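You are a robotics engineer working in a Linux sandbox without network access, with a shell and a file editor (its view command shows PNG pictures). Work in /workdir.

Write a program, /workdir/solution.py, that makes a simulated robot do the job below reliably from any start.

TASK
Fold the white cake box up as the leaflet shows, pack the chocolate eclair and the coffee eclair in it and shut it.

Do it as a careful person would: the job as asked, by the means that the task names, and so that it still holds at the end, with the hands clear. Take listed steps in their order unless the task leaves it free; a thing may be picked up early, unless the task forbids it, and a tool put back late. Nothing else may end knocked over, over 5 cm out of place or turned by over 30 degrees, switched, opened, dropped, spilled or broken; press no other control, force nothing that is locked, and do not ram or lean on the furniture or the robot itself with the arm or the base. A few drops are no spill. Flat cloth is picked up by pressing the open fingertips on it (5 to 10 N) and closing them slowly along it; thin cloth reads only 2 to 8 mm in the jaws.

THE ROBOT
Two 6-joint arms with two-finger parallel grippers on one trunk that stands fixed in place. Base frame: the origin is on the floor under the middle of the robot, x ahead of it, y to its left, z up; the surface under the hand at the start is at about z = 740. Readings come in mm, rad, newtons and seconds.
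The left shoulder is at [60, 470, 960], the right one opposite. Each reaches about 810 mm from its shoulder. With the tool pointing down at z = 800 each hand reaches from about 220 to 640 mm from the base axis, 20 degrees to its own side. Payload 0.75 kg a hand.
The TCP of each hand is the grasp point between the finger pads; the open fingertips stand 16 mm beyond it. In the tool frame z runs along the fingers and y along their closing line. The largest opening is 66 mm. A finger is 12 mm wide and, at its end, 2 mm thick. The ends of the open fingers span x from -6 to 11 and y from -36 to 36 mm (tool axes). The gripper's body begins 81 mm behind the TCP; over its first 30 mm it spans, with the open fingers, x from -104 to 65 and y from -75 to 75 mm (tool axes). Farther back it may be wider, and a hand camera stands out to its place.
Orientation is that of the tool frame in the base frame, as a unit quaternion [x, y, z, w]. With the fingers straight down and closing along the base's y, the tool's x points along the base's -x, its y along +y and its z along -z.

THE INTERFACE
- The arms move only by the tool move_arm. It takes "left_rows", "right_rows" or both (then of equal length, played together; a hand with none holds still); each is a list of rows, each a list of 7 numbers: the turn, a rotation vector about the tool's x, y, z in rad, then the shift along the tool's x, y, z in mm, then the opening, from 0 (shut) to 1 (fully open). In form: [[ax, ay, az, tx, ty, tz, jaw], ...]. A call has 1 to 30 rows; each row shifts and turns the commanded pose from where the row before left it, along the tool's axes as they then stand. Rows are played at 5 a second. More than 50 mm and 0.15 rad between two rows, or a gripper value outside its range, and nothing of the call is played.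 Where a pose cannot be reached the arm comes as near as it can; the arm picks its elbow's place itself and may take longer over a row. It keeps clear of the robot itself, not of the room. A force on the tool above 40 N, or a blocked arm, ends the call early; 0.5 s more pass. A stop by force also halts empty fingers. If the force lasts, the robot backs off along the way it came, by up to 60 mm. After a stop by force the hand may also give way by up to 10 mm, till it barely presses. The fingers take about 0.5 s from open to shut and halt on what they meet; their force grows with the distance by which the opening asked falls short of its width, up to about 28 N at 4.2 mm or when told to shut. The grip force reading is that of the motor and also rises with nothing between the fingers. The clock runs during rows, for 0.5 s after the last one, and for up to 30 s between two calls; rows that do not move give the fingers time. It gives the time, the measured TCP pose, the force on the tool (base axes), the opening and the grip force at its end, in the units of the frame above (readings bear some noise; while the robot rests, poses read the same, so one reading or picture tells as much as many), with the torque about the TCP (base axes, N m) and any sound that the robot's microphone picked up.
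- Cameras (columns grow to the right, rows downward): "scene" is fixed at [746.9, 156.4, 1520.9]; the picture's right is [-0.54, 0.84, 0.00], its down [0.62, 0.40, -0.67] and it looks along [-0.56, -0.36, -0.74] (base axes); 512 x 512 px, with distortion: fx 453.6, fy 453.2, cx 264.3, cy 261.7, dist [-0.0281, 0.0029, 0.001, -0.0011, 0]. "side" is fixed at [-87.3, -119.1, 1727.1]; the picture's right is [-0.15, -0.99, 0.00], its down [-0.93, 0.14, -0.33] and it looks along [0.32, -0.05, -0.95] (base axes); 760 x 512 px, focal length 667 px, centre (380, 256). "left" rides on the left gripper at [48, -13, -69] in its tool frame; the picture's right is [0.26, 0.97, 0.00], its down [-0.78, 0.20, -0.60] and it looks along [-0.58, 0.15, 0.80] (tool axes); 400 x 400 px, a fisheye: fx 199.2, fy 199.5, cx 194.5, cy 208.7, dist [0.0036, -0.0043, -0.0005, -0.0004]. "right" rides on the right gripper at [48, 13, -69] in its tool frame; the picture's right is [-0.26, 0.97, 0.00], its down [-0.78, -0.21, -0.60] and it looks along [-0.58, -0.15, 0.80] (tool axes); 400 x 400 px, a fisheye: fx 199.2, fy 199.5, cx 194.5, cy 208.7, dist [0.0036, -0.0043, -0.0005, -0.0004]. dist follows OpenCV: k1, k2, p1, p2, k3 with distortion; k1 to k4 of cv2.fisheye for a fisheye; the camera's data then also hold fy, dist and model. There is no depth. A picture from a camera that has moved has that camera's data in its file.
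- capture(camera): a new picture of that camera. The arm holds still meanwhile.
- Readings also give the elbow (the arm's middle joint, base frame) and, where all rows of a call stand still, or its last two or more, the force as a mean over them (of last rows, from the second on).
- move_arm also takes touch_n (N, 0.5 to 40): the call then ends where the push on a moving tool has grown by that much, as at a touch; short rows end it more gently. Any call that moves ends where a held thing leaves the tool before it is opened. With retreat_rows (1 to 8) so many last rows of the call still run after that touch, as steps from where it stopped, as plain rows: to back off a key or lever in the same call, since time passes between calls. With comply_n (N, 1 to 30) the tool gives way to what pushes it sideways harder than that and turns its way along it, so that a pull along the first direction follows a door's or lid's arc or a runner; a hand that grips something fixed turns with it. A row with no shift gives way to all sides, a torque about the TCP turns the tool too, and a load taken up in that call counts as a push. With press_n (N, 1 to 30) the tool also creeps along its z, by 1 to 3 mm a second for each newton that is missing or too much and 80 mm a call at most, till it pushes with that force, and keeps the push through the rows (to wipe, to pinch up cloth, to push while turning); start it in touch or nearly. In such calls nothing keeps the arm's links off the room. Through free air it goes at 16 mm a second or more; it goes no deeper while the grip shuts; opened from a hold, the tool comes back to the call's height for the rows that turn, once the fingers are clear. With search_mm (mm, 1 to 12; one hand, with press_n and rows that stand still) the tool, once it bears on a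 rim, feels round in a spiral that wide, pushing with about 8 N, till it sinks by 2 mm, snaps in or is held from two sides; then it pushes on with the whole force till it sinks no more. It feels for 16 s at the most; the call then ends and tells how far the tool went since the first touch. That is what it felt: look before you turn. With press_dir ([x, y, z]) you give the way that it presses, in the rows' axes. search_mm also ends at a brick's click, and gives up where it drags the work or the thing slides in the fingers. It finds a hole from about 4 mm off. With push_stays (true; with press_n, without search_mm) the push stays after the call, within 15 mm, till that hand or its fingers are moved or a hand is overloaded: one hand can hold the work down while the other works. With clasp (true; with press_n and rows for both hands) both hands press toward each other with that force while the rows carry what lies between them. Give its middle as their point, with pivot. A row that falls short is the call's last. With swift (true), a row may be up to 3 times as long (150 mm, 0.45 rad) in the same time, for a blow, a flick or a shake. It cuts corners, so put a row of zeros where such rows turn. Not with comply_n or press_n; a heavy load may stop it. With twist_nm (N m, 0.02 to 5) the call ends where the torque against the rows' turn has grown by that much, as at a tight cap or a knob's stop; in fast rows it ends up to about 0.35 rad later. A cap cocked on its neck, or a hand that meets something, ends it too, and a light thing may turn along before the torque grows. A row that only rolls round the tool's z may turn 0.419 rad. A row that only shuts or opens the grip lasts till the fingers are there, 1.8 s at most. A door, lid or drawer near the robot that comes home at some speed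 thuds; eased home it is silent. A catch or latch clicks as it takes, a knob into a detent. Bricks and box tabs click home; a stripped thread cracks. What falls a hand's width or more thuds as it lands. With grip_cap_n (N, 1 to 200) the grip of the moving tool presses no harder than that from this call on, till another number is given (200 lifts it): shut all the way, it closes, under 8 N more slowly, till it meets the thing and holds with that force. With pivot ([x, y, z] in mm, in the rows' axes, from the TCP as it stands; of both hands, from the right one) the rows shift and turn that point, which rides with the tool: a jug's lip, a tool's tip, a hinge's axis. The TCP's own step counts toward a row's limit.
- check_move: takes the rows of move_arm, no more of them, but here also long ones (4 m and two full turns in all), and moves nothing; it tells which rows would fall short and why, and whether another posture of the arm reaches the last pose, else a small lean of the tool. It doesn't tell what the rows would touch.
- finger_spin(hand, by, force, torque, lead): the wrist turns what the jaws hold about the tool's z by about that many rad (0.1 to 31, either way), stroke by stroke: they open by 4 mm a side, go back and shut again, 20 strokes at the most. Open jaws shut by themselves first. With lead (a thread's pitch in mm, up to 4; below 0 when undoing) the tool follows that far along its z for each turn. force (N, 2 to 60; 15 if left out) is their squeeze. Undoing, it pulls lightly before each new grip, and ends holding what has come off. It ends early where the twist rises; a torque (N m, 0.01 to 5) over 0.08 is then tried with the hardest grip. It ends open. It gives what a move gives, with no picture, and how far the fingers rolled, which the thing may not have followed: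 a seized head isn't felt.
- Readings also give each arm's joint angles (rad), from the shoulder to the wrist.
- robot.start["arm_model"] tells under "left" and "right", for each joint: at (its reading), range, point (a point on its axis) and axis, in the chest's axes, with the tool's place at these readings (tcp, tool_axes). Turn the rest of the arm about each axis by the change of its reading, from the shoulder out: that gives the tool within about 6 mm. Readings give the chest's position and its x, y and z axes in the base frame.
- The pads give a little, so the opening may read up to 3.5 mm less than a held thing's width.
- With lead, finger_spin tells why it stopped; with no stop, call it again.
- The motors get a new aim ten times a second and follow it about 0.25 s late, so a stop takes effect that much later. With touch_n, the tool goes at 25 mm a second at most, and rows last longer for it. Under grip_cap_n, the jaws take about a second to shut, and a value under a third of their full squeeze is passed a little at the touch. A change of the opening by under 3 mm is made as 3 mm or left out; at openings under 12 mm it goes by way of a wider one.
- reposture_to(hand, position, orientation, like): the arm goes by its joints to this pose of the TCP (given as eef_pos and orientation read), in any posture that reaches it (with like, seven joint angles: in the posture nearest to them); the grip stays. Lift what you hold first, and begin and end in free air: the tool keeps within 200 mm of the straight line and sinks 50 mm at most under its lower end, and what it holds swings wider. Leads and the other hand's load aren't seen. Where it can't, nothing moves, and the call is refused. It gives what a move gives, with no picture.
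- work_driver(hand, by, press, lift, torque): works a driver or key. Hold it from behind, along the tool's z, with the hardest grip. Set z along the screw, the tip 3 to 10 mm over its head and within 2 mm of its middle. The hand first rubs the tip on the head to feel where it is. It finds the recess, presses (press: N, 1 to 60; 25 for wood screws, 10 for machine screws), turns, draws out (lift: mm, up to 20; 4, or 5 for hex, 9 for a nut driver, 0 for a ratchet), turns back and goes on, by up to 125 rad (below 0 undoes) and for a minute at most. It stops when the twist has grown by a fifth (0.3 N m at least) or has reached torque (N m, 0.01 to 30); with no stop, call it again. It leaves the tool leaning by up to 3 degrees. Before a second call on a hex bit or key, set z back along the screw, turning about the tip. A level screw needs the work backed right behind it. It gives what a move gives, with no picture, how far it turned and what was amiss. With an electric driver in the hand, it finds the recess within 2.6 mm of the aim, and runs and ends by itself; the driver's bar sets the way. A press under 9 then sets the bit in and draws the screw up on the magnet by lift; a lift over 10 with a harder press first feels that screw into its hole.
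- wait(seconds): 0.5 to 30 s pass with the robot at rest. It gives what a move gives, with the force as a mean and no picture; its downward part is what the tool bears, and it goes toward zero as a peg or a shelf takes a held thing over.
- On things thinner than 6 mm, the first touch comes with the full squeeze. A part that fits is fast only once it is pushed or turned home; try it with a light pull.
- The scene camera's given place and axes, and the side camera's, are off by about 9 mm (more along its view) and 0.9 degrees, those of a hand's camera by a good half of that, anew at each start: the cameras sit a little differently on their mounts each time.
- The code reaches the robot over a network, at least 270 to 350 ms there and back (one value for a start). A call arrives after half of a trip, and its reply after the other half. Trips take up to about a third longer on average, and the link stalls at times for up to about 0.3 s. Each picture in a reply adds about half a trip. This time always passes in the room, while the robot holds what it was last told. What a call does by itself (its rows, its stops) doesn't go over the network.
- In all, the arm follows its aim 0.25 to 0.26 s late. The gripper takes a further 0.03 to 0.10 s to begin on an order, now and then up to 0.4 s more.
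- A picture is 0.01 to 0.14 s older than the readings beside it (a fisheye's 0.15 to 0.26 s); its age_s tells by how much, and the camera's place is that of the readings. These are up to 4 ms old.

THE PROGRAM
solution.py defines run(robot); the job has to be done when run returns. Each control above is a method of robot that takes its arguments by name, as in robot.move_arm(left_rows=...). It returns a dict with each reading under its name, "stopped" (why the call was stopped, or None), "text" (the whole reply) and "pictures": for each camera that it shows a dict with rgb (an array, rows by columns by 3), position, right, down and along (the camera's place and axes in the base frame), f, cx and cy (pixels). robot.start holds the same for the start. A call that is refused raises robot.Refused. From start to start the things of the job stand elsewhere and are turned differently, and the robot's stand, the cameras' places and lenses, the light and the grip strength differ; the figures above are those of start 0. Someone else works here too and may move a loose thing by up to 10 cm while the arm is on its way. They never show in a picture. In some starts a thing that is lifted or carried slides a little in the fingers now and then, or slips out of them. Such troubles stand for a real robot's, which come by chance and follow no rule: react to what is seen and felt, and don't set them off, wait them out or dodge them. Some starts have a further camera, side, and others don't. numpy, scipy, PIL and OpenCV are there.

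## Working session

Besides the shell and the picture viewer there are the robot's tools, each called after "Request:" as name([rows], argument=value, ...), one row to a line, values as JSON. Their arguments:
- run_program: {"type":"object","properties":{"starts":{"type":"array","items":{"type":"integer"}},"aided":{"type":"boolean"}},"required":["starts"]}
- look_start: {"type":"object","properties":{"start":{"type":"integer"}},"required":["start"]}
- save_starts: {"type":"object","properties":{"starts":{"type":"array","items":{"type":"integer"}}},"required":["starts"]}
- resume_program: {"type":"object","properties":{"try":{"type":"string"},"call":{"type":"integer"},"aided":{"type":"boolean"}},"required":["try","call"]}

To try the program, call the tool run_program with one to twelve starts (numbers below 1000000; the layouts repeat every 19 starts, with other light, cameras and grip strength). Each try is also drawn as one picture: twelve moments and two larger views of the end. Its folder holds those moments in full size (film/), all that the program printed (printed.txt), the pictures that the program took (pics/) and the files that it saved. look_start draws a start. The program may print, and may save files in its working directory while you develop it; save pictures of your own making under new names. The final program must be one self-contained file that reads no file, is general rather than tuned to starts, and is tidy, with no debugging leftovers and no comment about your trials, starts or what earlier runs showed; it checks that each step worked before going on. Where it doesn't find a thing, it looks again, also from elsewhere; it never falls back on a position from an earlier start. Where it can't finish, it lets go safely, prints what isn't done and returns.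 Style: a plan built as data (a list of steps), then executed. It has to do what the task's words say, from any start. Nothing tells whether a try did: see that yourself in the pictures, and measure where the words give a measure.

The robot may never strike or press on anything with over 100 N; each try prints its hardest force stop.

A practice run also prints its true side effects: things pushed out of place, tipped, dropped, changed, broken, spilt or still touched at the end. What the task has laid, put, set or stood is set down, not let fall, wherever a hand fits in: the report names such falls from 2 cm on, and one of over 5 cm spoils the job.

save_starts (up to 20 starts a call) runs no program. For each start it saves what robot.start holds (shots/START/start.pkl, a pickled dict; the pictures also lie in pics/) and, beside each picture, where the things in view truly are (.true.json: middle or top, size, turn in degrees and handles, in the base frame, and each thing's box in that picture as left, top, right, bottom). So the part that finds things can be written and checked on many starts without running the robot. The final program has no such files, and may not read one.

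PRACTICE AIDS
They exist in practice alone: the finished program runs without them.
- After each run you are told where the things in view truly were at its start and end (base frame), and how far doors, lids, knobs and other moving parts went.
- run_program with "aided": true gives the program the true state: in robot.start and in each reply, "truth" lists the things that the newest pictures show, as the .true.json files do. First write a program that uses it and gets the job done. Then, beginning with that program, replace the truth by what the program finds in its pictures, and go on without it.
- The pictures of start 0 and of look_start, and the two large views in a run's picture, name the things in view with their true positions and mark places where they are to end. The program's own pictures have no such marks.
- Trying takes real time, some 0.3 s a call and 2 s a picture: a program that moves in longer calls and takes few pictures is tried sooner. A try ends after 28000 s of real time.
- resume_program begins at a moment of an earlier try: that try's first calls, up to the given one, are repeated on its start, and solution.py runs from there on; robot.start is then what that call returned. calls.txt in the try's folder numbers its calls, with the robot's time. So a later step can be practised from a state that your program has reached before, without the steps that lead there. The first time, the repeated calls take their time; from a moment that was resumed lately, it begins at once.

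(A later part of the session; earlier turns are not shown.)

```bash
cd /workdir && ls dev && wc -l dev/*.py && cat dev/kin.py dev/cam.py dev/model.py
```

```text
arm0.py
cal0.py
calib.py
cam.py
dbg.py
e1.py
e2.py
e3.py
e4.py
e5.py
e6.py
e7.py
e8.py
fing.py
fit0.py
h.py
kin.py
kp.py
maps.py
mk.py
model.py
mont.py
prep.py
rig.py
tilt.py
trk.py
trk2.py
trk3.py
util.py
   84 dev/arm0.py
   26 dev/cal0.py
  198 dev/calib.py
   39 dev/cam.py
   50 dev/dbg.py
   18 dev/e1.py
   35 dev/e2.py
   23 dev/e3.py
   20 dev/e4.py
    2 dev/e5.py
   17 dev/e6.py
    7 dev/e7.py
   10 dev/e8.py
   47 dev/fing.py
   47 dev/fit0.py
   39 dev/h.py
   85 dev/kin.py
    9 dev/kp.py
   13 dev/maps.py
   11 dev/mk.py
   50 dev/model.py
   19 dev/mont.py
   25 dev/prep.py
  152 dev/rig.py
    8 dev/tilt.py
   25 dev/trk.py
   22 dev/trk2.py
   15 dev/trk3.py
   29 dev/util.py
 1125 total
import numpy as np
import cv2
from scipy.spatial.transform import Rotation, Slerp

TABLE = 740.0
SHOULDER = {"left": np.array([60.0, 470.0, 960.0]), "right": np.array([60.0, -470.0, 960.0])}
MIRROR = {"left": np.array([-1, 1, 1, -1, 1, -1.0]), "right": np.ones(6)}
Q_LOW = np.array([-3.054, -1.815, 0.035, -3.054, -1.833, -3.054])
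Q_HIGH = np.array([3.054, 1.222, 3.107, 3.054, 2.199, 3.054])
X, Y, Z = np.eye(3)


def rot(vector):
    return cv2.Rodrigues(np.asarray(vector, float))[0]


def rotvec(matrix):
    return Rotation.from_matrix(matrix).as_rotvec()


def pose(R=np.eye(3), p=(0, 0, 0)):
    T = np.eye(4)
    T[:3, :3], T[:3, 3] = R, p
    return T


def inv(T):
    return pose(T[:3, :3].T, -T[:3, :3].T @ T[:3, 3])


def apply(T, points):
    return np.asarray(points, float) @ T[:3, :3].T + T[:3, 3]


def unit(v):
    v = np.asarray(v, float)
    return v / np.linalg.norm(v)


FLANGE = rot(Y * np.pi / 2)


def chain(hand, q):
    """Tool pose, and the points and axes of the six joints."""
    q = np.asarray(q) * MIRROR[hand]
    R1 = rot(Z * q[0])
    R2 = R1 @ rot(Y * q[1])
    R3 = R2 @ rot(Y * (q[2] - np.pi / 2))
    R4 = R3 @ rot(X * q[3])
    R5 = R4 @ rot(Y * q[4])
    R6 = R5 @ rot(X * q[5])
    shoulder = SHOULDER[hand]
    elbow = shoulder + R2 @ [60, 0, 300]
    wrist = elbow + R3 @ [300, 0, 0]
    points = np.array([shoulder, shoulder, elbow, wrist, wrist, wrist])
    axes = np.array([Z, R1[:, 1], R1[:, 1], R3[:, 0], R4[:, 1], R5[:, 0]]) * MIRROR[hand][:, None]
    return pose(R6 @ FLANGE, wrist + R5 @ [199.7, 0, 0]), points, axes


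def forward(hand, q):
    return chain(hand, q)[0]


def jacobian(hand, q):
    T, points, axes = chain(hand, q)
    return np.vstack([np.cross(axes, T[:3, 3] - points).T, axes.T])


def inverse(hand, T):
    """Elbow-up joint angles for a tool pose, or None where it is out of reach."""
    w = T[:3, 3] - 199.7 * T[:3, 2] - SHOULDER[hand]
    yaw = np.arctan2(w[1], w[0])
    r = np.hypot(w[0], w[1])
    d = np.hypot(r, w[2])
    upper, bend = np.hypot(60, 300), np.arctan2(60, 300)
    if d > upper + 299.5:
        return None
    lift = np.arccos((upper ** 2 + d ** 2 - 300 ** 2) / (2 * upper * d))
    knee = np.arccos((upper ** 2 + 300 ** 2 - d ** 2) / (2 * upper * 300))
    q2 = np.pi / 2 - np.arctan2(w[2], r) - lift - bend
    q3 = np.pi - knee + bend
    M = (rot(Z * yaw) @ rot(Y * (q2 + q3 - np.pi / 2))).T @ T[:3, :3] @ FLANGE.T
    q = np.array([yaw, q2, q3, np.arctan2(M[1, 0], -M[2, 0]), np.arccos(np.clip(M[0, 0], -1, 1)),
                  np.arctan2(M[0, 1], M[0, 2])]) * MIRROR[hand]
    return q if np.all(q > Q_LOW) and np.all(q < Q_HIGH) else None


def camera_pose(picture):
    R = np.array([picture["right"], picture["down"], picture["along"]], float).T
    u, _, vt = np.linalg.svd(R)
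    return pose(u @ vt, picture["position"])


def project(picture, points):
    """Pixels of points given in the camera's own frame."""
    x, y, z = np.moveaxis(np.asarray(points, float), -1, 0)
    k = picture.get("dist", np.zeros(5))
    if picture.get("model") == "fisheye":
        r = np.maximum(np.hypot(x, y), 1e-9)
        t = np.arctan2(r, z)
        t2 = np.minimum(t, 1.5) ** 2
        s = t * (1 + t2 * (k[0] + t2 * (k[1] + t2 * (k[2] + t2 * k[3])))) / r
        a, b = x * s, y * s
    else:
        z = np.maximum(z, 1e-3)
        x, y = np.clip(x / z, -1.5, 1.5), np.clip(y / z, -1.5, 1.5)
        r2 = x * x + y * y
        s = 1 + r2 * (k[0] + r2 * (k[1] + r2 * k[4]))
        a = x * s + 2 * k[2] * x * y + k[3] * (r2 + 2 * x * x)
        b = y * s + k[2] * (r2 + 2 * y * y) + 2 * k[3] * x * y
    return np.stack([picture["cx"] + picture["f"] * a, picture["cy"] + picture.get("fy", picture["f"]) * b], -1)


def rays(picture, pixels):
    """Unit rays in the camera's own frame."""
    pixels = np.asarray(pixels, float).reshape(-1, 1, 2)
    K = np.array([[picture["f"], 0, picture["cx"]], [0, picture.get("fy", picture["f"]), picture["cy"]], [0, 0, 1]])
    k = np.asarray(picture.get("dist", np.zeros(5)), float)
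    if picture.get("model") == "fisheye":
        flat = cv2.fisheye.undistortPoints(pixels, K, k)
    else:
        flat = cv2.undistortPoints(pixels, K, k)
    d = np.column_stack([flat.reshape(-1, 2), np.ones(len(flat))])
    return d / np.linalg.norm(d, axis=1, keepdims=True)


# The blank, flat, in the box frame: u across (away from the robot), v toward the front wall.
BOARD = 3.0
HALF_PANELS = {
    # name: (parent, hinge point, hinge axis, outline of the half at u > 0)
    "base": (None, None, None, [(0, 86.6), (81.5, 86.6), (81.5, -86.6), (0, -86.6)]),
    "front": ("base", (0, 86.6), X, [(0, 135.6), (81.5, 135.6), (81.5, 86.6), (0, 86.6)]),
    "top": ("front", (0, 135.6), X, [(0, 142.3), (79, 142.3), (79, 135.6), (0, 135.6)]),
    "inner": ("top", (0, 142.3), X, [(0, 188.5), (27, 188.5), (29, 192), (61, 192), (63, 188.5),
                                     (76.3, 188.5), (79, 142.3), (0, 142.3)]),
    "back": ("base", (0, -86.6), -X, [(0, -86.6), (81.5, -86.6), (81.5, -135.5), (0, -135.5)]),
    "lid": ("back", (0, -135.5), -X, [(0, -135.5), (77.2, -135.5), (77.2, -299.1), (0, -299.1)]),
    "flap": ("lid", (0, -299.1), -X, [(0, -299.1), (72, -299.1), (60, -339), (0, -339)]),
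}
PAIRED_PANELS = {
    "side": ("base", (81.5, 0), -Y, [(81.5, 83.3), (130.5, 83.3), (130.5, -83.3), (81.5, -83.3)]),
    "front ear": ("side", (0, 83.3), X, [(84.5, 83.3), (84.5, 142), (118, 142), (129, 122), (129, 83.3)]),
    "back ear": ("side", (0, -83.3), -X, [(84.5, -83.3), (129, -83.3), (129, -119), (118, -139.5),
                                          (84.5, -139.5)]),
    "wing": ("lid", (77.2, 0), -Y, [(77.2, -142), (87, -146), (97, -156), (108, -171), (117, -187),
                                    (117, -277), (77.2, -292)]),
}
SIDES = {"far": 1, "near": -1}


def build_panels():
    panels = {}
    for name, (parent, point, axis, half) in HALF_PANELS.items():
        panels[name] = (parent, point, axis, np.array(half[1:-1] + [(-u, v) for u, v in half[-2:0:-1]], float))
    for side, sign in SIDES.items():
        for name, (parent, point, axis, outline) in PAIRED_PANELS.items():
            panels[f"{side} {name}"] = (f"{side} side" if parent == "side" else parent, (point[0] * sign, point[1]),
                                        axis * [1, sign, 1], np.array(outline[::sign], float) * [sign, 1])
    return panels


PANELS = build_panels()


def panel_poses(angles):
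    """For each panel, where its flat points get to (box frame) at these crease angles in degrees."""
    poses = {}
    for name, (parent, point, axis, _) in PANELS.items():
        if parent is None:
            poses[name] = np.eye(4)
        else:
            R, c = rot(axis * np.radians(angles.get(name, 0.0))), np.array([*point, BOARD / 2])
            poses[name] = poses[parent] @ pose(R, c - R @ c)
    return poses
```

```bash
cd /workdir && cat dev/calib.py dev/rig.py
```

```text
OUTLINE = [[(0, 188.5), (27, 188.5)], [(29, 192), (61, 192)], [(63, 188.5), (76.3, 188.5), (79, 142)],
           [(84.5, 142), (118, 142), (129, 122), (129, 83.3)], [(130.5, 83.3), (130.5, -83.3)],
           [(129, -83.3), (129, -119), (118, -139.5), (84.5, -139.5)],
           [(77, -142), (87, -146), (97, -156), (108, -171), (117, -187), (117, -277), (77, -292)],
           [(72, -299), (60, -339), (0, -339)], [(27, 77), (63, 77)], [(63, 82), (27, 82)]]


def outline_samples(step=4.0):
    """Points on the flat blank's rim, with the outward direction at each."""
    points, outward = [], []
    for line in OUTLINE:
        for a, b in zip(np.array(line, float), np.array(line[1:], float)):
            length = np.linalg.norm(b - a)
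            d = (b - a) / length
            count = max(1, int((length - 3) / step))
            for t in 1.5 + (np.arange(count) + 0.5) / count * (length - 3):
                for sign in (1, -1):
                    points.append([sign * (a + d * t)[0], (a + d * t)[1], BOARD])
                    outward.append([-sign * d[1], d[0], 0])
    return np.array(points), np.array(outward)


RIM, RIM_OUT = outline_samples()


def twist(x):
    return pose(rot(x[:3]), x[3:])


def untwist(T):
    return np.r_[rotvec(T[:3, :3]), T[:3, 3]]


def sample(image, pixels):
    return cv2.remap(image, pixels[..., 0].astype("f4"), pixels[..., 1].astype("f4"), cv2.INTER_LINEAR)


def edge_normals(picture, T, points, along, outward):
    """Pixels of edge points, and the picture's unit normals there, pointing outward."""
    px = project(picture, apply(T, points))
    t = project(picture, apply(T, points + along)) - px
    n = t[:, ::-1] * [1, -1] / np.maximum(np.linalg.norm(t, axis=1, keepdims=True), 1e-9)
    side = ((project(picture, apply(T, points + outward)) - px) * n).sum(1)
    return px, n * np.where(side < 0, -1, 1)[:, None]


def in_view(picture, T, points, px):
    height, width = picture["rgb"].shape[:2]
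    ok = (apply(T, points)[:, 2] > 10) & (px.min(1) > 3) & (px[:, 0] < width - 4) & (px[:, 1] < height - 4)
    if picture.get("model") == "fisheye":
        ok &= np.hypot(px[:, 0] - picture["cx"], px[:, 1] - picture["cy"]) < 205
    return ok


def best_step(strength, offsets):
    """Place and height of each row's peak, to a fraction of a sample."""
    k = np.clip(strength.argmax(1), 1, strength.shape[1] - 2)
    a, b, c = (strength[np.arange(len(k)), k + d] for d in (-1, 0, 1))
    shift = np.clip(0.5 * (a - c) / np.minimum(a - 2 * b + c, -1e-6), -1, 1)
    return offsets[k] + shift * (offsets[1] - offsets[0]), b


def solve(residuals, x, steps, rounds=4):
    """Gauss-Newton with difference quotients; returns the estimate and its information matrix."""
    for _ in range(rounds):
        r = residuals(x)
        J = np.column_stack([(residuals(x + np.eye(len(x))[i] * steps[i]) - r) / steps[i] for i in range(len(x))])
        H = J.T @ J
        x = x - np.linalg.solve(H + 1e-9 * np.eye(len(x)), J.T @ r)
    return x, H


POSE_STEPS = np.array([1e-4] * 3 + [1e-2] * 3)


def fit_blank(picture, T, reaches=(20, 12, 6, 3, 2), spread=(0.08, 20)):
    """Refines T (box frame to camera frame) on the flat blank's rim.

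    Returns T, the information on a twist in the camera's frame, and the number of rim points that fit."""
    rgb = cv2.GaussianBlur(picture["rgb"].astype("f4"), (0, 0), 0.7)
    blue, red = np.log(rgb[..., 2] + 10), np.ascontiguousarray(rgb[..., 0])
    x, sigma = np.zeros(6), np.repeat(spread, 3)
    for reach in reaches:
        now = twist(x) @ T
        px, n = edge_normals(picture, now, RIM, np.cross(Z, RIM_OUT), RIM_OUT)
        s = np.arange(-reach - 2, reach + 2.1, 0.5)
        grid = px[:, None] + n[:, None] * s[None, :, None]
        b, r = sample(blue, grid), sample(red, grid)
        white = (np.minimum(r[:, :-4], r[:, 4:]) > 45) & (b[:, :-4] > np.log(r[:, :-4] + 10) - 0.4)
        strength = np.minimum(b[:, :-4] - b[:, 4:], 0.8) * white * np.exp(-0.5 * (s[2:-2] / reach) ** 2)
        offset, height = best_step(strength, s[2:-2])
        found = (height > 0.1) & in_view(picture, now, RIM, px)
        target = px + n * offset[:, None]
        miss = lambda x: ((project(picture, apply(twist(x) @ T, RIM)) - target) * n).sum(1)
        for _ in range(4):
            weight = found / (1 + (miss(x) / max(0.6, reach / 4)) ** 2) / max(1.0, reach / 3)
            x, H = solve(lambda x: np.r_[miss(x) * weight, x / sigma], x, POSE_STEPS, 1)
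    return twist(x) @ T, H, int((found & (np.abs(miss(x)) < 1.2)).sum())


MOUNT = {"left": pose(rot(np.radians([-31.2, -23.98, 72.42])), [48, -12.7, -70]),
         "right": pose(rot(np.radians([-25.7, -33.38, 100.82])), [48, 12.7, -70])}
MOUNT_SPREAD = np.array([0.005, 0.005, 0.006, 3.5, 3.5, 7.0])
TIP = pose(p=[4.0, 0, 16])


def finger_edges(width):
    """Points on the fingers' silhouette near their tips (tool frame), with the edge's way and its outside."""
    rows = []
    for sign in (1, -1):
        flip, gap = np.array([1, sign, 1]), width / 2 + 0.2
        for t in np.linspace(0.2, 0.8, 5):
            rows.append(flip * np.array([[8.85 - 9.65 * t, gap, 16], [1, 0, 0], [0, -1, 0.3]]))
        for t in np.linspace(4, 44, 11):
            rows.append(flip * np.array([[-0.8 - 0.36 * t, gap + 0.1 * t, 16 - t], [-0.36, 0.1, -1], [-0.3, -1, 0]]))
        for t in np.linspace(3, 30, 10):
            rows.append(flip * np.array([[8.85 + 0.206 * t, gap + 2.15 + 0.417 * t, 16 - t],
                                         [0.206, 0.417, -1], [1, 0.3, 0.5]]))
    return np.moveaxis(np.array(rows), 1, 0)


def fit_mount(hand, shots):
    """The camera's seat on the hand as the fingers' outline tells it: a twist and its information."""
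    grey = [cv2.GaussianBlur(picture["rgb"].max(2).astype("f4"), (0, 0), 0.6) for picture, _ in shots]
    edges = [finger_edges(width) for _, width in shots]

    def look(x, reach):
        T, found = inv(MOUNT[hand] @ twist(x)), []
        for (picture, _), image, edge in zip(shots, grey, edges):
            px, n = edge_normals(picture, T, *edge)
            s = np.arange(-reach - 1.5, reach + 1.6, 0.25)
            v = sample(image, px[:, None] + n[:, None] * s[None, :, None])
            offset, height = best_step((v[:, 12:] - v[:, :-12]) * (v[:, :-12] < 100), s[6:-6])
            found.append((px + n * offset[:, None], n, height > 40))
        return found

    def miss(x, found):
        T = inv(MOUNT[hand] @ twist(x))
        return np.concatenate([((project(shot[0], apply(T, edge[0])) - target) * n).sum(1) * ok
                               for shot, edge, (target, n, ok) in zip(shots, edges, found)])

    x = np.zeros(6)
    for reach in (24, 14, 8, 4, 2, 2):
        found = look(x, reach)
        for _ in range(4):
            weight = 1 / (1 + (miss(x, found) / max(0.6, reach / 3)) ** 2) / max(1.0, reach / 3) / len(shots) ** 0.5
            x, H = solve(lambda x: np.r_[miss(x, found) * weight * 1.5, x / MOUNT_SPREAD], x, POSE_STEPS, 1)
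    return x, H


OFFSET_SPREAD = np.radians([1.2, 1.2, 1.5, 2.5, 2.5, 2.5])
JOINT_NOISE = np.radians([0.1, 0.12, 0.15, 0.2, 0.2, 0.25])


def root(H):
    values, vectors = np.linalg.eigh(H)
    return (vectors * np.sqrt(np.maximum(values, 0))).T


def flat_pose(x):
    return pose(rot(Z * x[2]), [x[0], x[1], TABLE])


def flat_coordinates(T):
    return np.array([T[0, 3], T[1, 3], np.arctan2(T[1, 0], T[0, 0])])


def calibrate(mounts, views, places):
    """Joint offsets and camera seats of both arms and the blank's places, from the views of the flat blank.

    mounts: hand -> (twist, information); views: (hand, joint angles, T, information, index of the place)."""
    hands = list(mounts)
    terms = []
    for hand, q, T, H, place in views:
        C = forward(hand, q) @ MOUNT[hand]
        G = np.column_stack([untwist(inv(forward(hand, q + e * 1e-4) @ MOUNT[hand]) @ C) / 1e-4 for e in np.eye(6)])
        covariance = np.linalg.inv(H) * 2 + (G * JOINT_NOISE ** 2) @ G.T
        terms.append((12 * hands.index(hand), hand, q, inv(T), root(np.linalg.inv(covariance)), place))
    first = 12 * len(hands)
    start = np.concatenate([np.r_[np.zeros(6), mounts[h][0]] for h in hands] + [flat_coordinates(B) for B in places])
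    seats = [root(mounts[h][1]) for h in hands]

    def residuals(x):
        out = [(x[first:] - start[first:]) / np.tile([15, 15, 0.05], len(places))]
        for i, seat in enumerate(seats):
            out += [x[12 * i:12 * i + 6] / OFFSET_SPREAD, seat @ (x - start)[12 * i + 6:12 * i + 12]]
        for i, hand, q, seen, weight, place in terms:
            C = forward(hand, q + x[i:i + 6]) @ MOUNT[hand] @ twist(x[i + 6:i + 12])
            r = weight @ untwist(inv(C) @ flat_pose(x[first + 3 * place:]) @ seen)
            out.append(r / (1 + r @ r / 25) ** 0.25)
        return np.concatenate(out)

    steps = np.concatenate([np.r_[[1e-4] * 6, POSE_STEPS]] * len(hands) + [[1e-2, 1e-2, 1e-4]] * len(places))
    x, _ = solve(residuals, start, steps, 5)
    arms = {h: (x[12 * i:12 * i + 6], MOUNT[h] @ twist(x[12 * i + 6:12 * i + 12])) for i, h in enumerate(hands)}
    return arms, [flat_pose(x[first + 3 * i:]) for i in range(len(places))]


HANDS = ("left", "right")
SPAN = 66.0
DOWN = np.diag([-1.0, 1.0, -1.0])
SOFTNESS = np.radians([0.45, 0.22, 0.2, 0.25, 0.25, 1.0])


class GiveUp(Exception):
    pass


def down(yaw=0.0, lean=(0.0, 0.0)):
    """Fingers down, turned by yaw about the vertical, then swung by so many degrees to point toward lean."""
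    return rot(np.cross(np.radians([lean[0], lean[1], 0.0]), Z)) @ rot(Z * np.radians(yaw)) @ DOWN


def between(A, B, t):
    return pose(A[:3, :3] @ rot(rotvec(A[:3, :3].T @ B[:3, :3]) * t), A[:3, 3] + (B[:3, 3] - A[:3, 3]) * t)


def apart(A, B):
    return np.linalg.norm(B[:3, 3] - A[:3, 3]), np.linalg.norm(rotvec(A[:3, :3].T @ B[:3, :3]))


def shifted(T, by):
    return pose(T[:3, :3], T[:3, 3] + by)


class Arm:
    """One arm: its calibration, and the commands that bring the true fingertips to a pose."""

    def __init__(self, name):
        self.name = name
        self.offsets, self.mount = np.zeros(6), MOUNT[name]
        self.q = self.command = self.aim = None
        self.gap = self.width = SPAN
        self.way, self.trim = np.zeros(6), np.zeros(6)
        self.push, self.load = np.zeros(3), np.zeros(3)

    def tip(self):
        return forward(self.name, self.q + self.offsets) @ TIP

    def camera(self):
        return forward(self.name, self.q + self.offsets) @ self.mount

    def joints_for(self, T):
        q = inverse(self.name, T @ inv(TIP))
        return None if q is None else q - self.offsets

    def slack(self, q):
        """By how much each joint sags under the arm's weight, and by how much friction holds it back."""
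        T, points, axes = chain(self.name, q)
        hand = T[:3, 3] - 100 * T[:3, 2]
        lever = lambda p, j: axes[j] @ np.cross(Z, p - points[j]) / 1000
        shoulder = 0.6 * lever(points[2], 1) + 0.8 * lever(points[3], 1) + lever(hand, 1)
        elbow = 0.8 * lever(points[3], 2) + lever(hand, 2)
        sag = [0, -1.32 * shoulder, -0.4 * elbow, -6 * lever(hand, 3), -3 * lever(hand, 4), 0]
        return np.radians(sag), np.radians([0.1, 0.08 + 0.68 * shoulder, 0.3, 0.1, 0.11, 0.1])

    def row(self, T, gap):
        q, before = self.joints_for(T), self.joints_for(self.aim)
        if q is None:
            raise GiveUp(f"the {self.name} hand cannot reach {T[:3, 3].round()}")
        if before is not None:
            self.way = np.clip(self.way + (q - before) / np.radians(0.12), -1, 1)
        sag, friction = self.slack(q)
        self.load = self.load + np.clip(self.push - self.load, -7, 7)
        give = SOFTNESS * (jacobian(self.name, q)[:3].T @ self.load) / 1000
        command = forward(self.name, q + sag + friction * self.way + give + self.trim)
        step = untwist(inv(self.command) @ command)
        self.command, self.aim, self.gap = command, T, gap
        return [float(x) for x in (*step, np.clip(gap / SPAN, 0, 1))]

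    def course(self, stops, step, turn):
        """Evenly spaced poses and openings through the stops, each a pose or a pose with an opening."""
        A, gap, out = self.aim, self.gap, []
        for stop in stops:
            B, to = stop if isinstance(stop, tuple) else (stop, gap)
            distance, angle = apart(A, B)
            count = int(np.ceil(max(distance / step, angle / turn, abs(to - gap) / 22, 1) - 1e-6))
            out += [(between(A, B, k / count), gap + (to - gap) * k / count) for k in range(1, count + 1)]
            A, gap = B, to
        return out


class Rig:
    """The robot, moved by the poses of its fingertips."""

    def __init__(self, robot):
        self.robot = robot
        self.arms = {name: Arm(name) for name in HANDS}
        self.reading = {}
        self.note(robot.start)

    def note(self, reply):
        self.reading = {**self.reading, **reply}
        for name, arm in self.arms.items():
            if f"{name}_joint angles" in reply:
                arm.q = np.delete(np.array(reply[f"{name}_joint angles"], float), 2)
                arm.width = reply[f"{name}_grip_width"]
        return reply

    def call(self, control, **arguments):
        return self.note(getattr(self.robot, control)(**arguments))

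    def look(self, camera):
        return self.call("capture", camera=camera)["pictures"][camera]

    def anchor(self, hand, rise=0.0):
        """Gives the arm an absolute command near where it is, so that the commanded pose is known."""
        arm = self.arms[hand]
        T = shifted(forward(hand, arm.q + arm.slack(arm.q)[0]), Z * rise)
        self.call("reposture_to", hand=hand, position=T[:3, 3].tolist(),
                  orientation=Rotation.from_matrix(T[:3, :3]).as_quat().tolist())
        arm.command, arm.aim, arm.way, arm.trim = T, arm.tip(), np.zeros(6), np.zeros(6)

    def play(self, courses, rest=1, **options):
        """Plays lists of (pose, opening), one row each, for one hand or both. False if it was stopped."""
        count = max(len(c) for c in courses.values()) + rest
        for first in range(0, count, 30):
            rows = {f"{hand}_rows": [self.arms[hand].row(*c[min(k, len(c) - 1)])
                                     for k in range(first, min(count, first + 30))] for hand, c in courses.items()}
            reply = self.call("move_arm", **rows, **options)
            if reply["stopped"]:
                print("stopped:", reply["stopped"])
                for hand in courses:
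                    arm = self.arms[hand]
                    arm.command, arm.aim = forward(hand, arm.q + arm.slack(arm.q)[0]), arm.tip()
                    arm.way, arm.trim = np.zeros(6), np.zeros(6)
                return False
        return True

    def go(self, hand, *stops, step=28.0, turn=0.09, rest=1, **options):
        return self.play({hand: self.arms[hand].course(stops, step, turn)}, rest, **options)

    def go_both(self, left, right, step=28.0, turn=0.09, rest=1, **options):
        return self.play({"left": self.arms["left"].course(left, step, turn),
                          "right": self.arms["right"].course(right, step, turn)}, rest, **options)

    def error(self, hand):
        arm = self.arms[hand]
        return arm.tip()[:3, 3] - arm.aim[:3, 3]

    def settle(self, hand, tolerance=1.5, tries=2):
        """In free air: trims the command till the fingertips are where they were sent."""
        arm = self.arms[hand]
        for _ in range(tries):
            if np.linalg.norm(self.error(hand)) < tolerance:
                break
            arm.trim = np.clip(arm.trim + 0.8 * (arm.joints_for(arm.aim) - arm.q), -0.02, 0.02)
            self.go(hand, arm.aim)
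```

```bash
cd /workdir && cat dev/dbg.py dev/prep.py dev/h.py dev/e7.py dev/mk.py dev/util.py dev/mont.py
```

```text
import pickle, base64, copy
np.set_printoptions(suppress=True, precision=1, linewidth=220)
LOG = []
SHORT = {'left side':'far side','right side':'near side','left front ear':'far front ear','right front ear':'near front ear','left back ear':'far back ear','right back ear':'near back ear','left lid wing':'far wing','right lid wing':'near wing','front wall':'front','wall top':'top','inner wall':'inner','back wall':'back','lid flap':'flap','white cake box':'box'}
class Dev(Rig):
    def __init__(s, robot):
        s.odd = None; s.truth = {}; s.n = 0; s.tag = ''; s.mem = {}
        super().__init__(robot)
        if STATE:
            st = pickle.loads(base64.b64decode(STATE))
            for h in HANDS: s.arms[h].__dict__.update(st['arms'][h])
            s.truth = {**st['truth'], **s.truth}; s.n = st['n']; s.mem = st['mem']
    def note(s, r):
        for t in r.get('truth') or []:
            n = t['name'].replace('white cake box ', ''); s.truth[SHORT.get(n, n)] = dict(t, n=s.n)
        return super().note(r)
    def call(s, control, **kw):
        s.n += 1
        r = super().call(control, **kw)
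        e = dict(kind='pic' if control == 'capture' else 'move', n=s.n, tag=s.tag, r={k: v for k, v in s.reading.items() if k not in ('pictures', 'truth', 'text')}, truth=dict(s.truth),
                 arms={h: copy.deepcopy(a.__dict__) for h, a in s.arms.items()}, mem=copy.deepcopy(s.mem))
        if control == 'capture': e.update(cam=kw['camera'], pic=r['pictures'][kw['camera']])
        else:
            e['text'] = r.get('text', '')
            odd = [l for l in e['text'].split('\n') if l.strip() and 'joints allow' not in l and not l.startswith(('time_s', 'left_', 'right_', 'chest', 'truth'))]
            if odd and odd != s.odd: print('   TEXT', ' / '.join(odd)[:300])
            s.odd = odd
        LOG.append(e)
        return r
    def pic(s, cam, tag=''):
        s.tag = tag; return s.look(cam)
    def mark(s, name):
        s.call('wait', seconds=0.5); print(f'MARK {name} call {s.n}')
    def tbox(s):
        b = s.truth['box']; return flat_pose([b['centre'][0], b['centre'][1], np.radians(b['yaw'] + 180)])
    def tang(s):
        return {n: t['now'] for n, t in s.truth.items() if 'now' in t}
    def say(s, tag, *hands):
        B = s.mem.get('B', s.tbox()); b = s.truth['box']
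        out = f'[{s.n}] {tag}: '
        for h in hands:
            a = s.arms[h]; out += f"{h[0]} tip {(inv(B) @ a.tip())[:3, 3]} err {B[:3,:3].T @ s.error(h)} w {a.width} g {s.reading[h + '_finger_force']} F {B[:3,:3].T @ s.reading[h + '_wrist_force']} "
        print(out + '| ' + ' '.join(f"{n}={t['now']:.0f}{'' if t['n'] == s.n else '?'}" for n, t in sorted(s.truth.items()) if 'now' in t and abs(t['now']) > 0.4) + f" | box {b['centre']} {b['yaw']} t{b['tilt']}")

def run(robot):
    try:
        main(Dev(robot))
    finally:
        pickle.dump(LOG, open('log.pkl', 'wb'))

PARK = {'left': pose(down(), [300, 330, 980]), 'right': pose(down(), [300, -380, 980])}
def prep(g, hands=HANDS):
    for h in HANDS: g.anchor(h)
    g.go_both([PARK['left']], [PARK['right']])
    B = g.tbox(); mounts = {}; views = []
    for h, sg in (('right', -1), ('left', 1)):
        if h not in hands: continue
        shots = []
        for u, v, z, yaw, lean in [(30,-30 if sg<0 else 60,170,0,(-25,-10*sg)),(0,20*sg,120,-50*sg,(-10,-10*sg)),(0,40*sg,120,40*sg,(-15,-10*sg)),(-10,0,100,-90*sg,(0,-25*sg)),(-40,90*sg,80,0,(10,0))]:
            T = B @ pose(down(yaw, lean), [u, v, z])
            if g.arms[h].joints_for(T) is None: print('skip', h, u, v, z); continue
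            g.go(h, T, rest=3); shots.append((g.pic(h, 'cal'), g.arms[h].q))
        g.go(h, PARK[h])
        mounts[h] = fit_mount(h, [(p, SPAN) for p, q in shots])
        for p, q in shots:
            T, H, n = fit_blank(p, inv(forward(h, q) @ MOUNT[h] @ twist(mounts[h][0])) @ B)
            if n > 90: views.append((h, q, T, H, 0))
            else: print('poor view', h, n)
    arms, places = calibrate(mounts, views, [B])
    for h in arms:
        a = g.arms[h]; a.offsets, a.mount = arms[h]; a.aim = a.tip(); print(h, np.degrees(a.offsets))
    g.mem['B'] = places[0]; g.mem['dB'] = places[0] @ inv(B)
    print('box', flat_coordinates(places[0]) - flat_coordinates(B))
    g.mark('prep')
def fing(B, R, p, sign, gap):
    """hand pose (and gap) that puts the inner face's tip of the finger on the tool's sign*y side at p (box frame)"""
    return (B @ pose(R, np.array(p, float) - R[:, 1] * sign * gap / 2), gap)
def hinge(u, v, deg): return pose(rot(Z * np.radians(deg)), [u, v, 0])
def peek(g, tag, names, *hands):
    for cam in ('side', 'scene', 'left', 'right'):
        g.pic(cam, tag)
        if all(n in g.truth and g.truth[n]['n'] == g.n for n in names): break
    g.say(tag, *hands)
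def where(g):
    g.pic('side', 'where'); g.mem['B'] = g.mem['dB'] @ g.tbox(); return g.mem['B']
def drag(g, h, to, at=(0, -40), yaw=0):
    a = g.arms[h]; B = where(g); G = pose(down(yaw), [*at, 3])
    g.go(h, (shifted(B @ G, Z * 80), 66)); g.go(h, B @ G, step=12, rest=0)
    a.push = -10 * Z; g.go(h, a.aim, rest=2)
    g.go(h, to @ G, step=8, turn=0.03, rest=2)
    a.push = 0 * Z; g.go(h, shifted(a.aim, Z * 80)); where(g); g.say('dragged', h)
def wall(g, h, Hb, L, name, yaw=90, over=(30, 42, 14)):
    a = g.arms[h]; H = where(g) @ Hb
    def f(th, gap, z=3, cmd=None, off=9): return fing(H, down(yaw, (th, 0)), (-off, 0, z), 1 if yaw > 0 else -1, gap)[0], gap if cmd is None else cmd
    look = lambda t: peek(g, t, [name], h)
    def land(th, off):
        g.go(h, f(th, 66, 70, off=off)); g.go(h, f(th, 66, 12, off=off), step=14); g.settle(h)
        g.go(h, f(th, 66, off=off), step=3, rest=0)
        a.push = -20 * Z; g.go(h, a.aim, rest=3)
    def leave():
        a.push = 0 * Z; g.go(h, shifted(a.aim, Z * 70))
    land(-2, 9)
    for k in range(4):
        g.go(h, f(-2, L + 7, cmd=L - 9), rest=4, grip_cap_n=10); g.say('pinch', h)
        g.go(h, f(38, L, cmd=L - 12), turn=0.07, rest=12); look('lift'); ok = a.width > L - 6
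        g.go(h, f(38, 66), f(-2, 66), rest=1); look('back')
        if ok: break
    g.go(h, f(-2, L + 3), f(-2, 35), f(5, 22), f(15, 10, cmd=3), step=2, rest=15, grip_cap_n=14); look('upright')
    g.go(h, f(15, 60), rest=1); leave(); H = where(g) @ Hb; look('rest')
    off, th, gap = over
    land(20, off)
    g.go(h, f(30, 55, off=off), f(38, 45, off=off), f(th, 35, off=off), f(th, gap, off=off), step=2, rest=2, grip_cap_n=28); g.call('wait', seconds=8); look('over')
    g.go(h, f(th, 66, off=off), f(20, 66, off=off), rest=1); leave(); look('done')
def main(g):
    prep(g); h = 'right'
    drag(g, h, flat_pose([385, -200, 0]))
    g.mark('dragged')
    wall(g, h, hinge(81.5, 0, 0), 49, 'far side')
    wall(g, h, hinge(-81.5, 0, 180), 49, 'near side', yaw=-90)
    g.mark('sides')
# usage: mk.py exp.py [run call]
import sys,pickle,glob,base64,os
D='/workdir/dev/'
parts=[p for p in 'kin cam model calib rig see'.split() if os.path.exists(D+p+'.py')]
src=''.join(open(D+p+'.py').read() for p in parts)
state=''
if len(sys.argv)>2:
    a=sys.argv[2].split('.'); run=sorted(glob.glob(f'/workdir/runs/{int(a[0]):03d}_'+(f'start{a[1]}' if len(a)>1 else '*')))[0]
    e=[l for l in pickle.load(open(run+'/log.pkl','rb')) if l['n']==int(sys.argv[3])][0]
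    state=base64.b64encode(pickle.dumps({k:e[k] for k in('arms','truth','n','mem')})).decode(); print(run)
open('/workdir/solution.py','w').write(src+f'\nSTATE={state!r}\n'+open(D+'dbg.py').read()+''.join(open(D+f).read() for f in sys.argv[1].split(',')))
import pickle,glob,json,sys
exec(open('/workdir/dev/kin.py').read()); exec(open('/workdir/dev/cam.py').read())
np.set_printoptions(suppress=True,linewidth=200,precision=2)
def rundir(n):
    a=str(n).split('.'); return sorted(glob.glob(f'/workdir/runs/{int(a[0]):03d}_'+(f'start{a[1]}' if len(a)>1 else '*')))[0]
def load(n):
    run=rundir(n)
    return pickle.load(open(run+'/log.pkl','rb'))
def pics(n): return [l for l in load(n) if l['kind']=='pic']
def truth(s):
    things={}
    for f in glob.glob(f'/workdir/shots/{s}/pics/*.true.json'):
        for t in json.load(open(f))['things']: things[t['name'].replace('white cake box ','')]=t
    return things
def start(s): return pickle.load(open(f'/workdir/shots/{s}/start.pkl','rb'))
def boxpose(t):
    b=t['white cake box']; c=np.array(b['centre'],float); a=np.radians(b['yaw']+180)
    return pose(rot(Z*a),[c[0],c[1],740])
def rectify(p,T,u0,u1,v0,v1,s=2,z=3):
    # T: box -> camera ; image rows: u decreasing, cols: v decreasing
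    U,V=np.meshgrid(np.arange(u1,u0,-1/s),np.arange(v1,v0,-1/s),indexing='ij')
    px=project(p,apply(T,np.stack([U,V,U*0+z],-1))).astype('f4')
    return cv2.remap(p['rgb'][:,:,::-1].copy(),px[...,0],px[...,1],cv2.INTER_CUBIC)
exec(open('/workdir/dev/model.py').read()); exec(open('/workdir/dev/calib.py').read())
def draw(p,T,P,good=None,S=2):
    im=cv2.resize(p['rgb'][:,:,::-1],None,fx=S,fy=S,interpolation=cv2.INTER_CUBIC)
    for i,q in enumerate(project(p,apply(T,P))):
        cv2.circle(im,tuple(((q+.5)*S-.5).round().astype(int)),1,(0,200,0) if good is None or good[i] else (0,0,255),-1)
    return im
import sys,pickle,glob,cv2,numpy as np
# usage: mont.py run [sel] [cols] [size]
a=sys.argv[1].split('.'); run=sorted(glob.glob(f'/workdir/runs/{int(a[0]):03d}_'+(f'start{a[1]}' if len(a)>1 else '*')))[0]
L=[l for l in pickle.load(open(run+'/log.pkl','rb')) if l['kind']=='pic']
sel=sys.argv[2] if len(sys.argv)>2 else ':'
idx=list(range(len(L)))
idx=eval(f'idx[{sel}]') if ':' in sel else [int(i) for i in sel.split(',')]
cols=int(sys.argv[3]) if len(sys.argv)>3 else 4
S=int(sys.argv[4]) if len(sys.argv)>4 else 400
ims=[]
for i in idx:
    l=L[i]; im=l['pic']['rgb'][:,:,::-1].copy()
    if im.shape[1]>im.shape[0]:
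        m=(im.shape[1]-im.shape[0])//2; im=im[:,m:m+im.shape[0]]
    im=cv2.resize(im,(S,S),interpolation=cv2.INTER_CUBIC if S>im.shape[0] else cv2.INTER_AREA)
    cv2.putText(im,f"{i} {l['cam']} {l['tag']}",(3,14),0,0.45,(0,255,0),1); ims.append(im)
while len(ims)%cols: ims.append(ims[0]*0)
cv2.imwrite('/workdir/v/m.png',np.vstack([np.hstack(ims[i:i+cols]) for i in range(0,len(ims),cols)]))
print(len(L))
```

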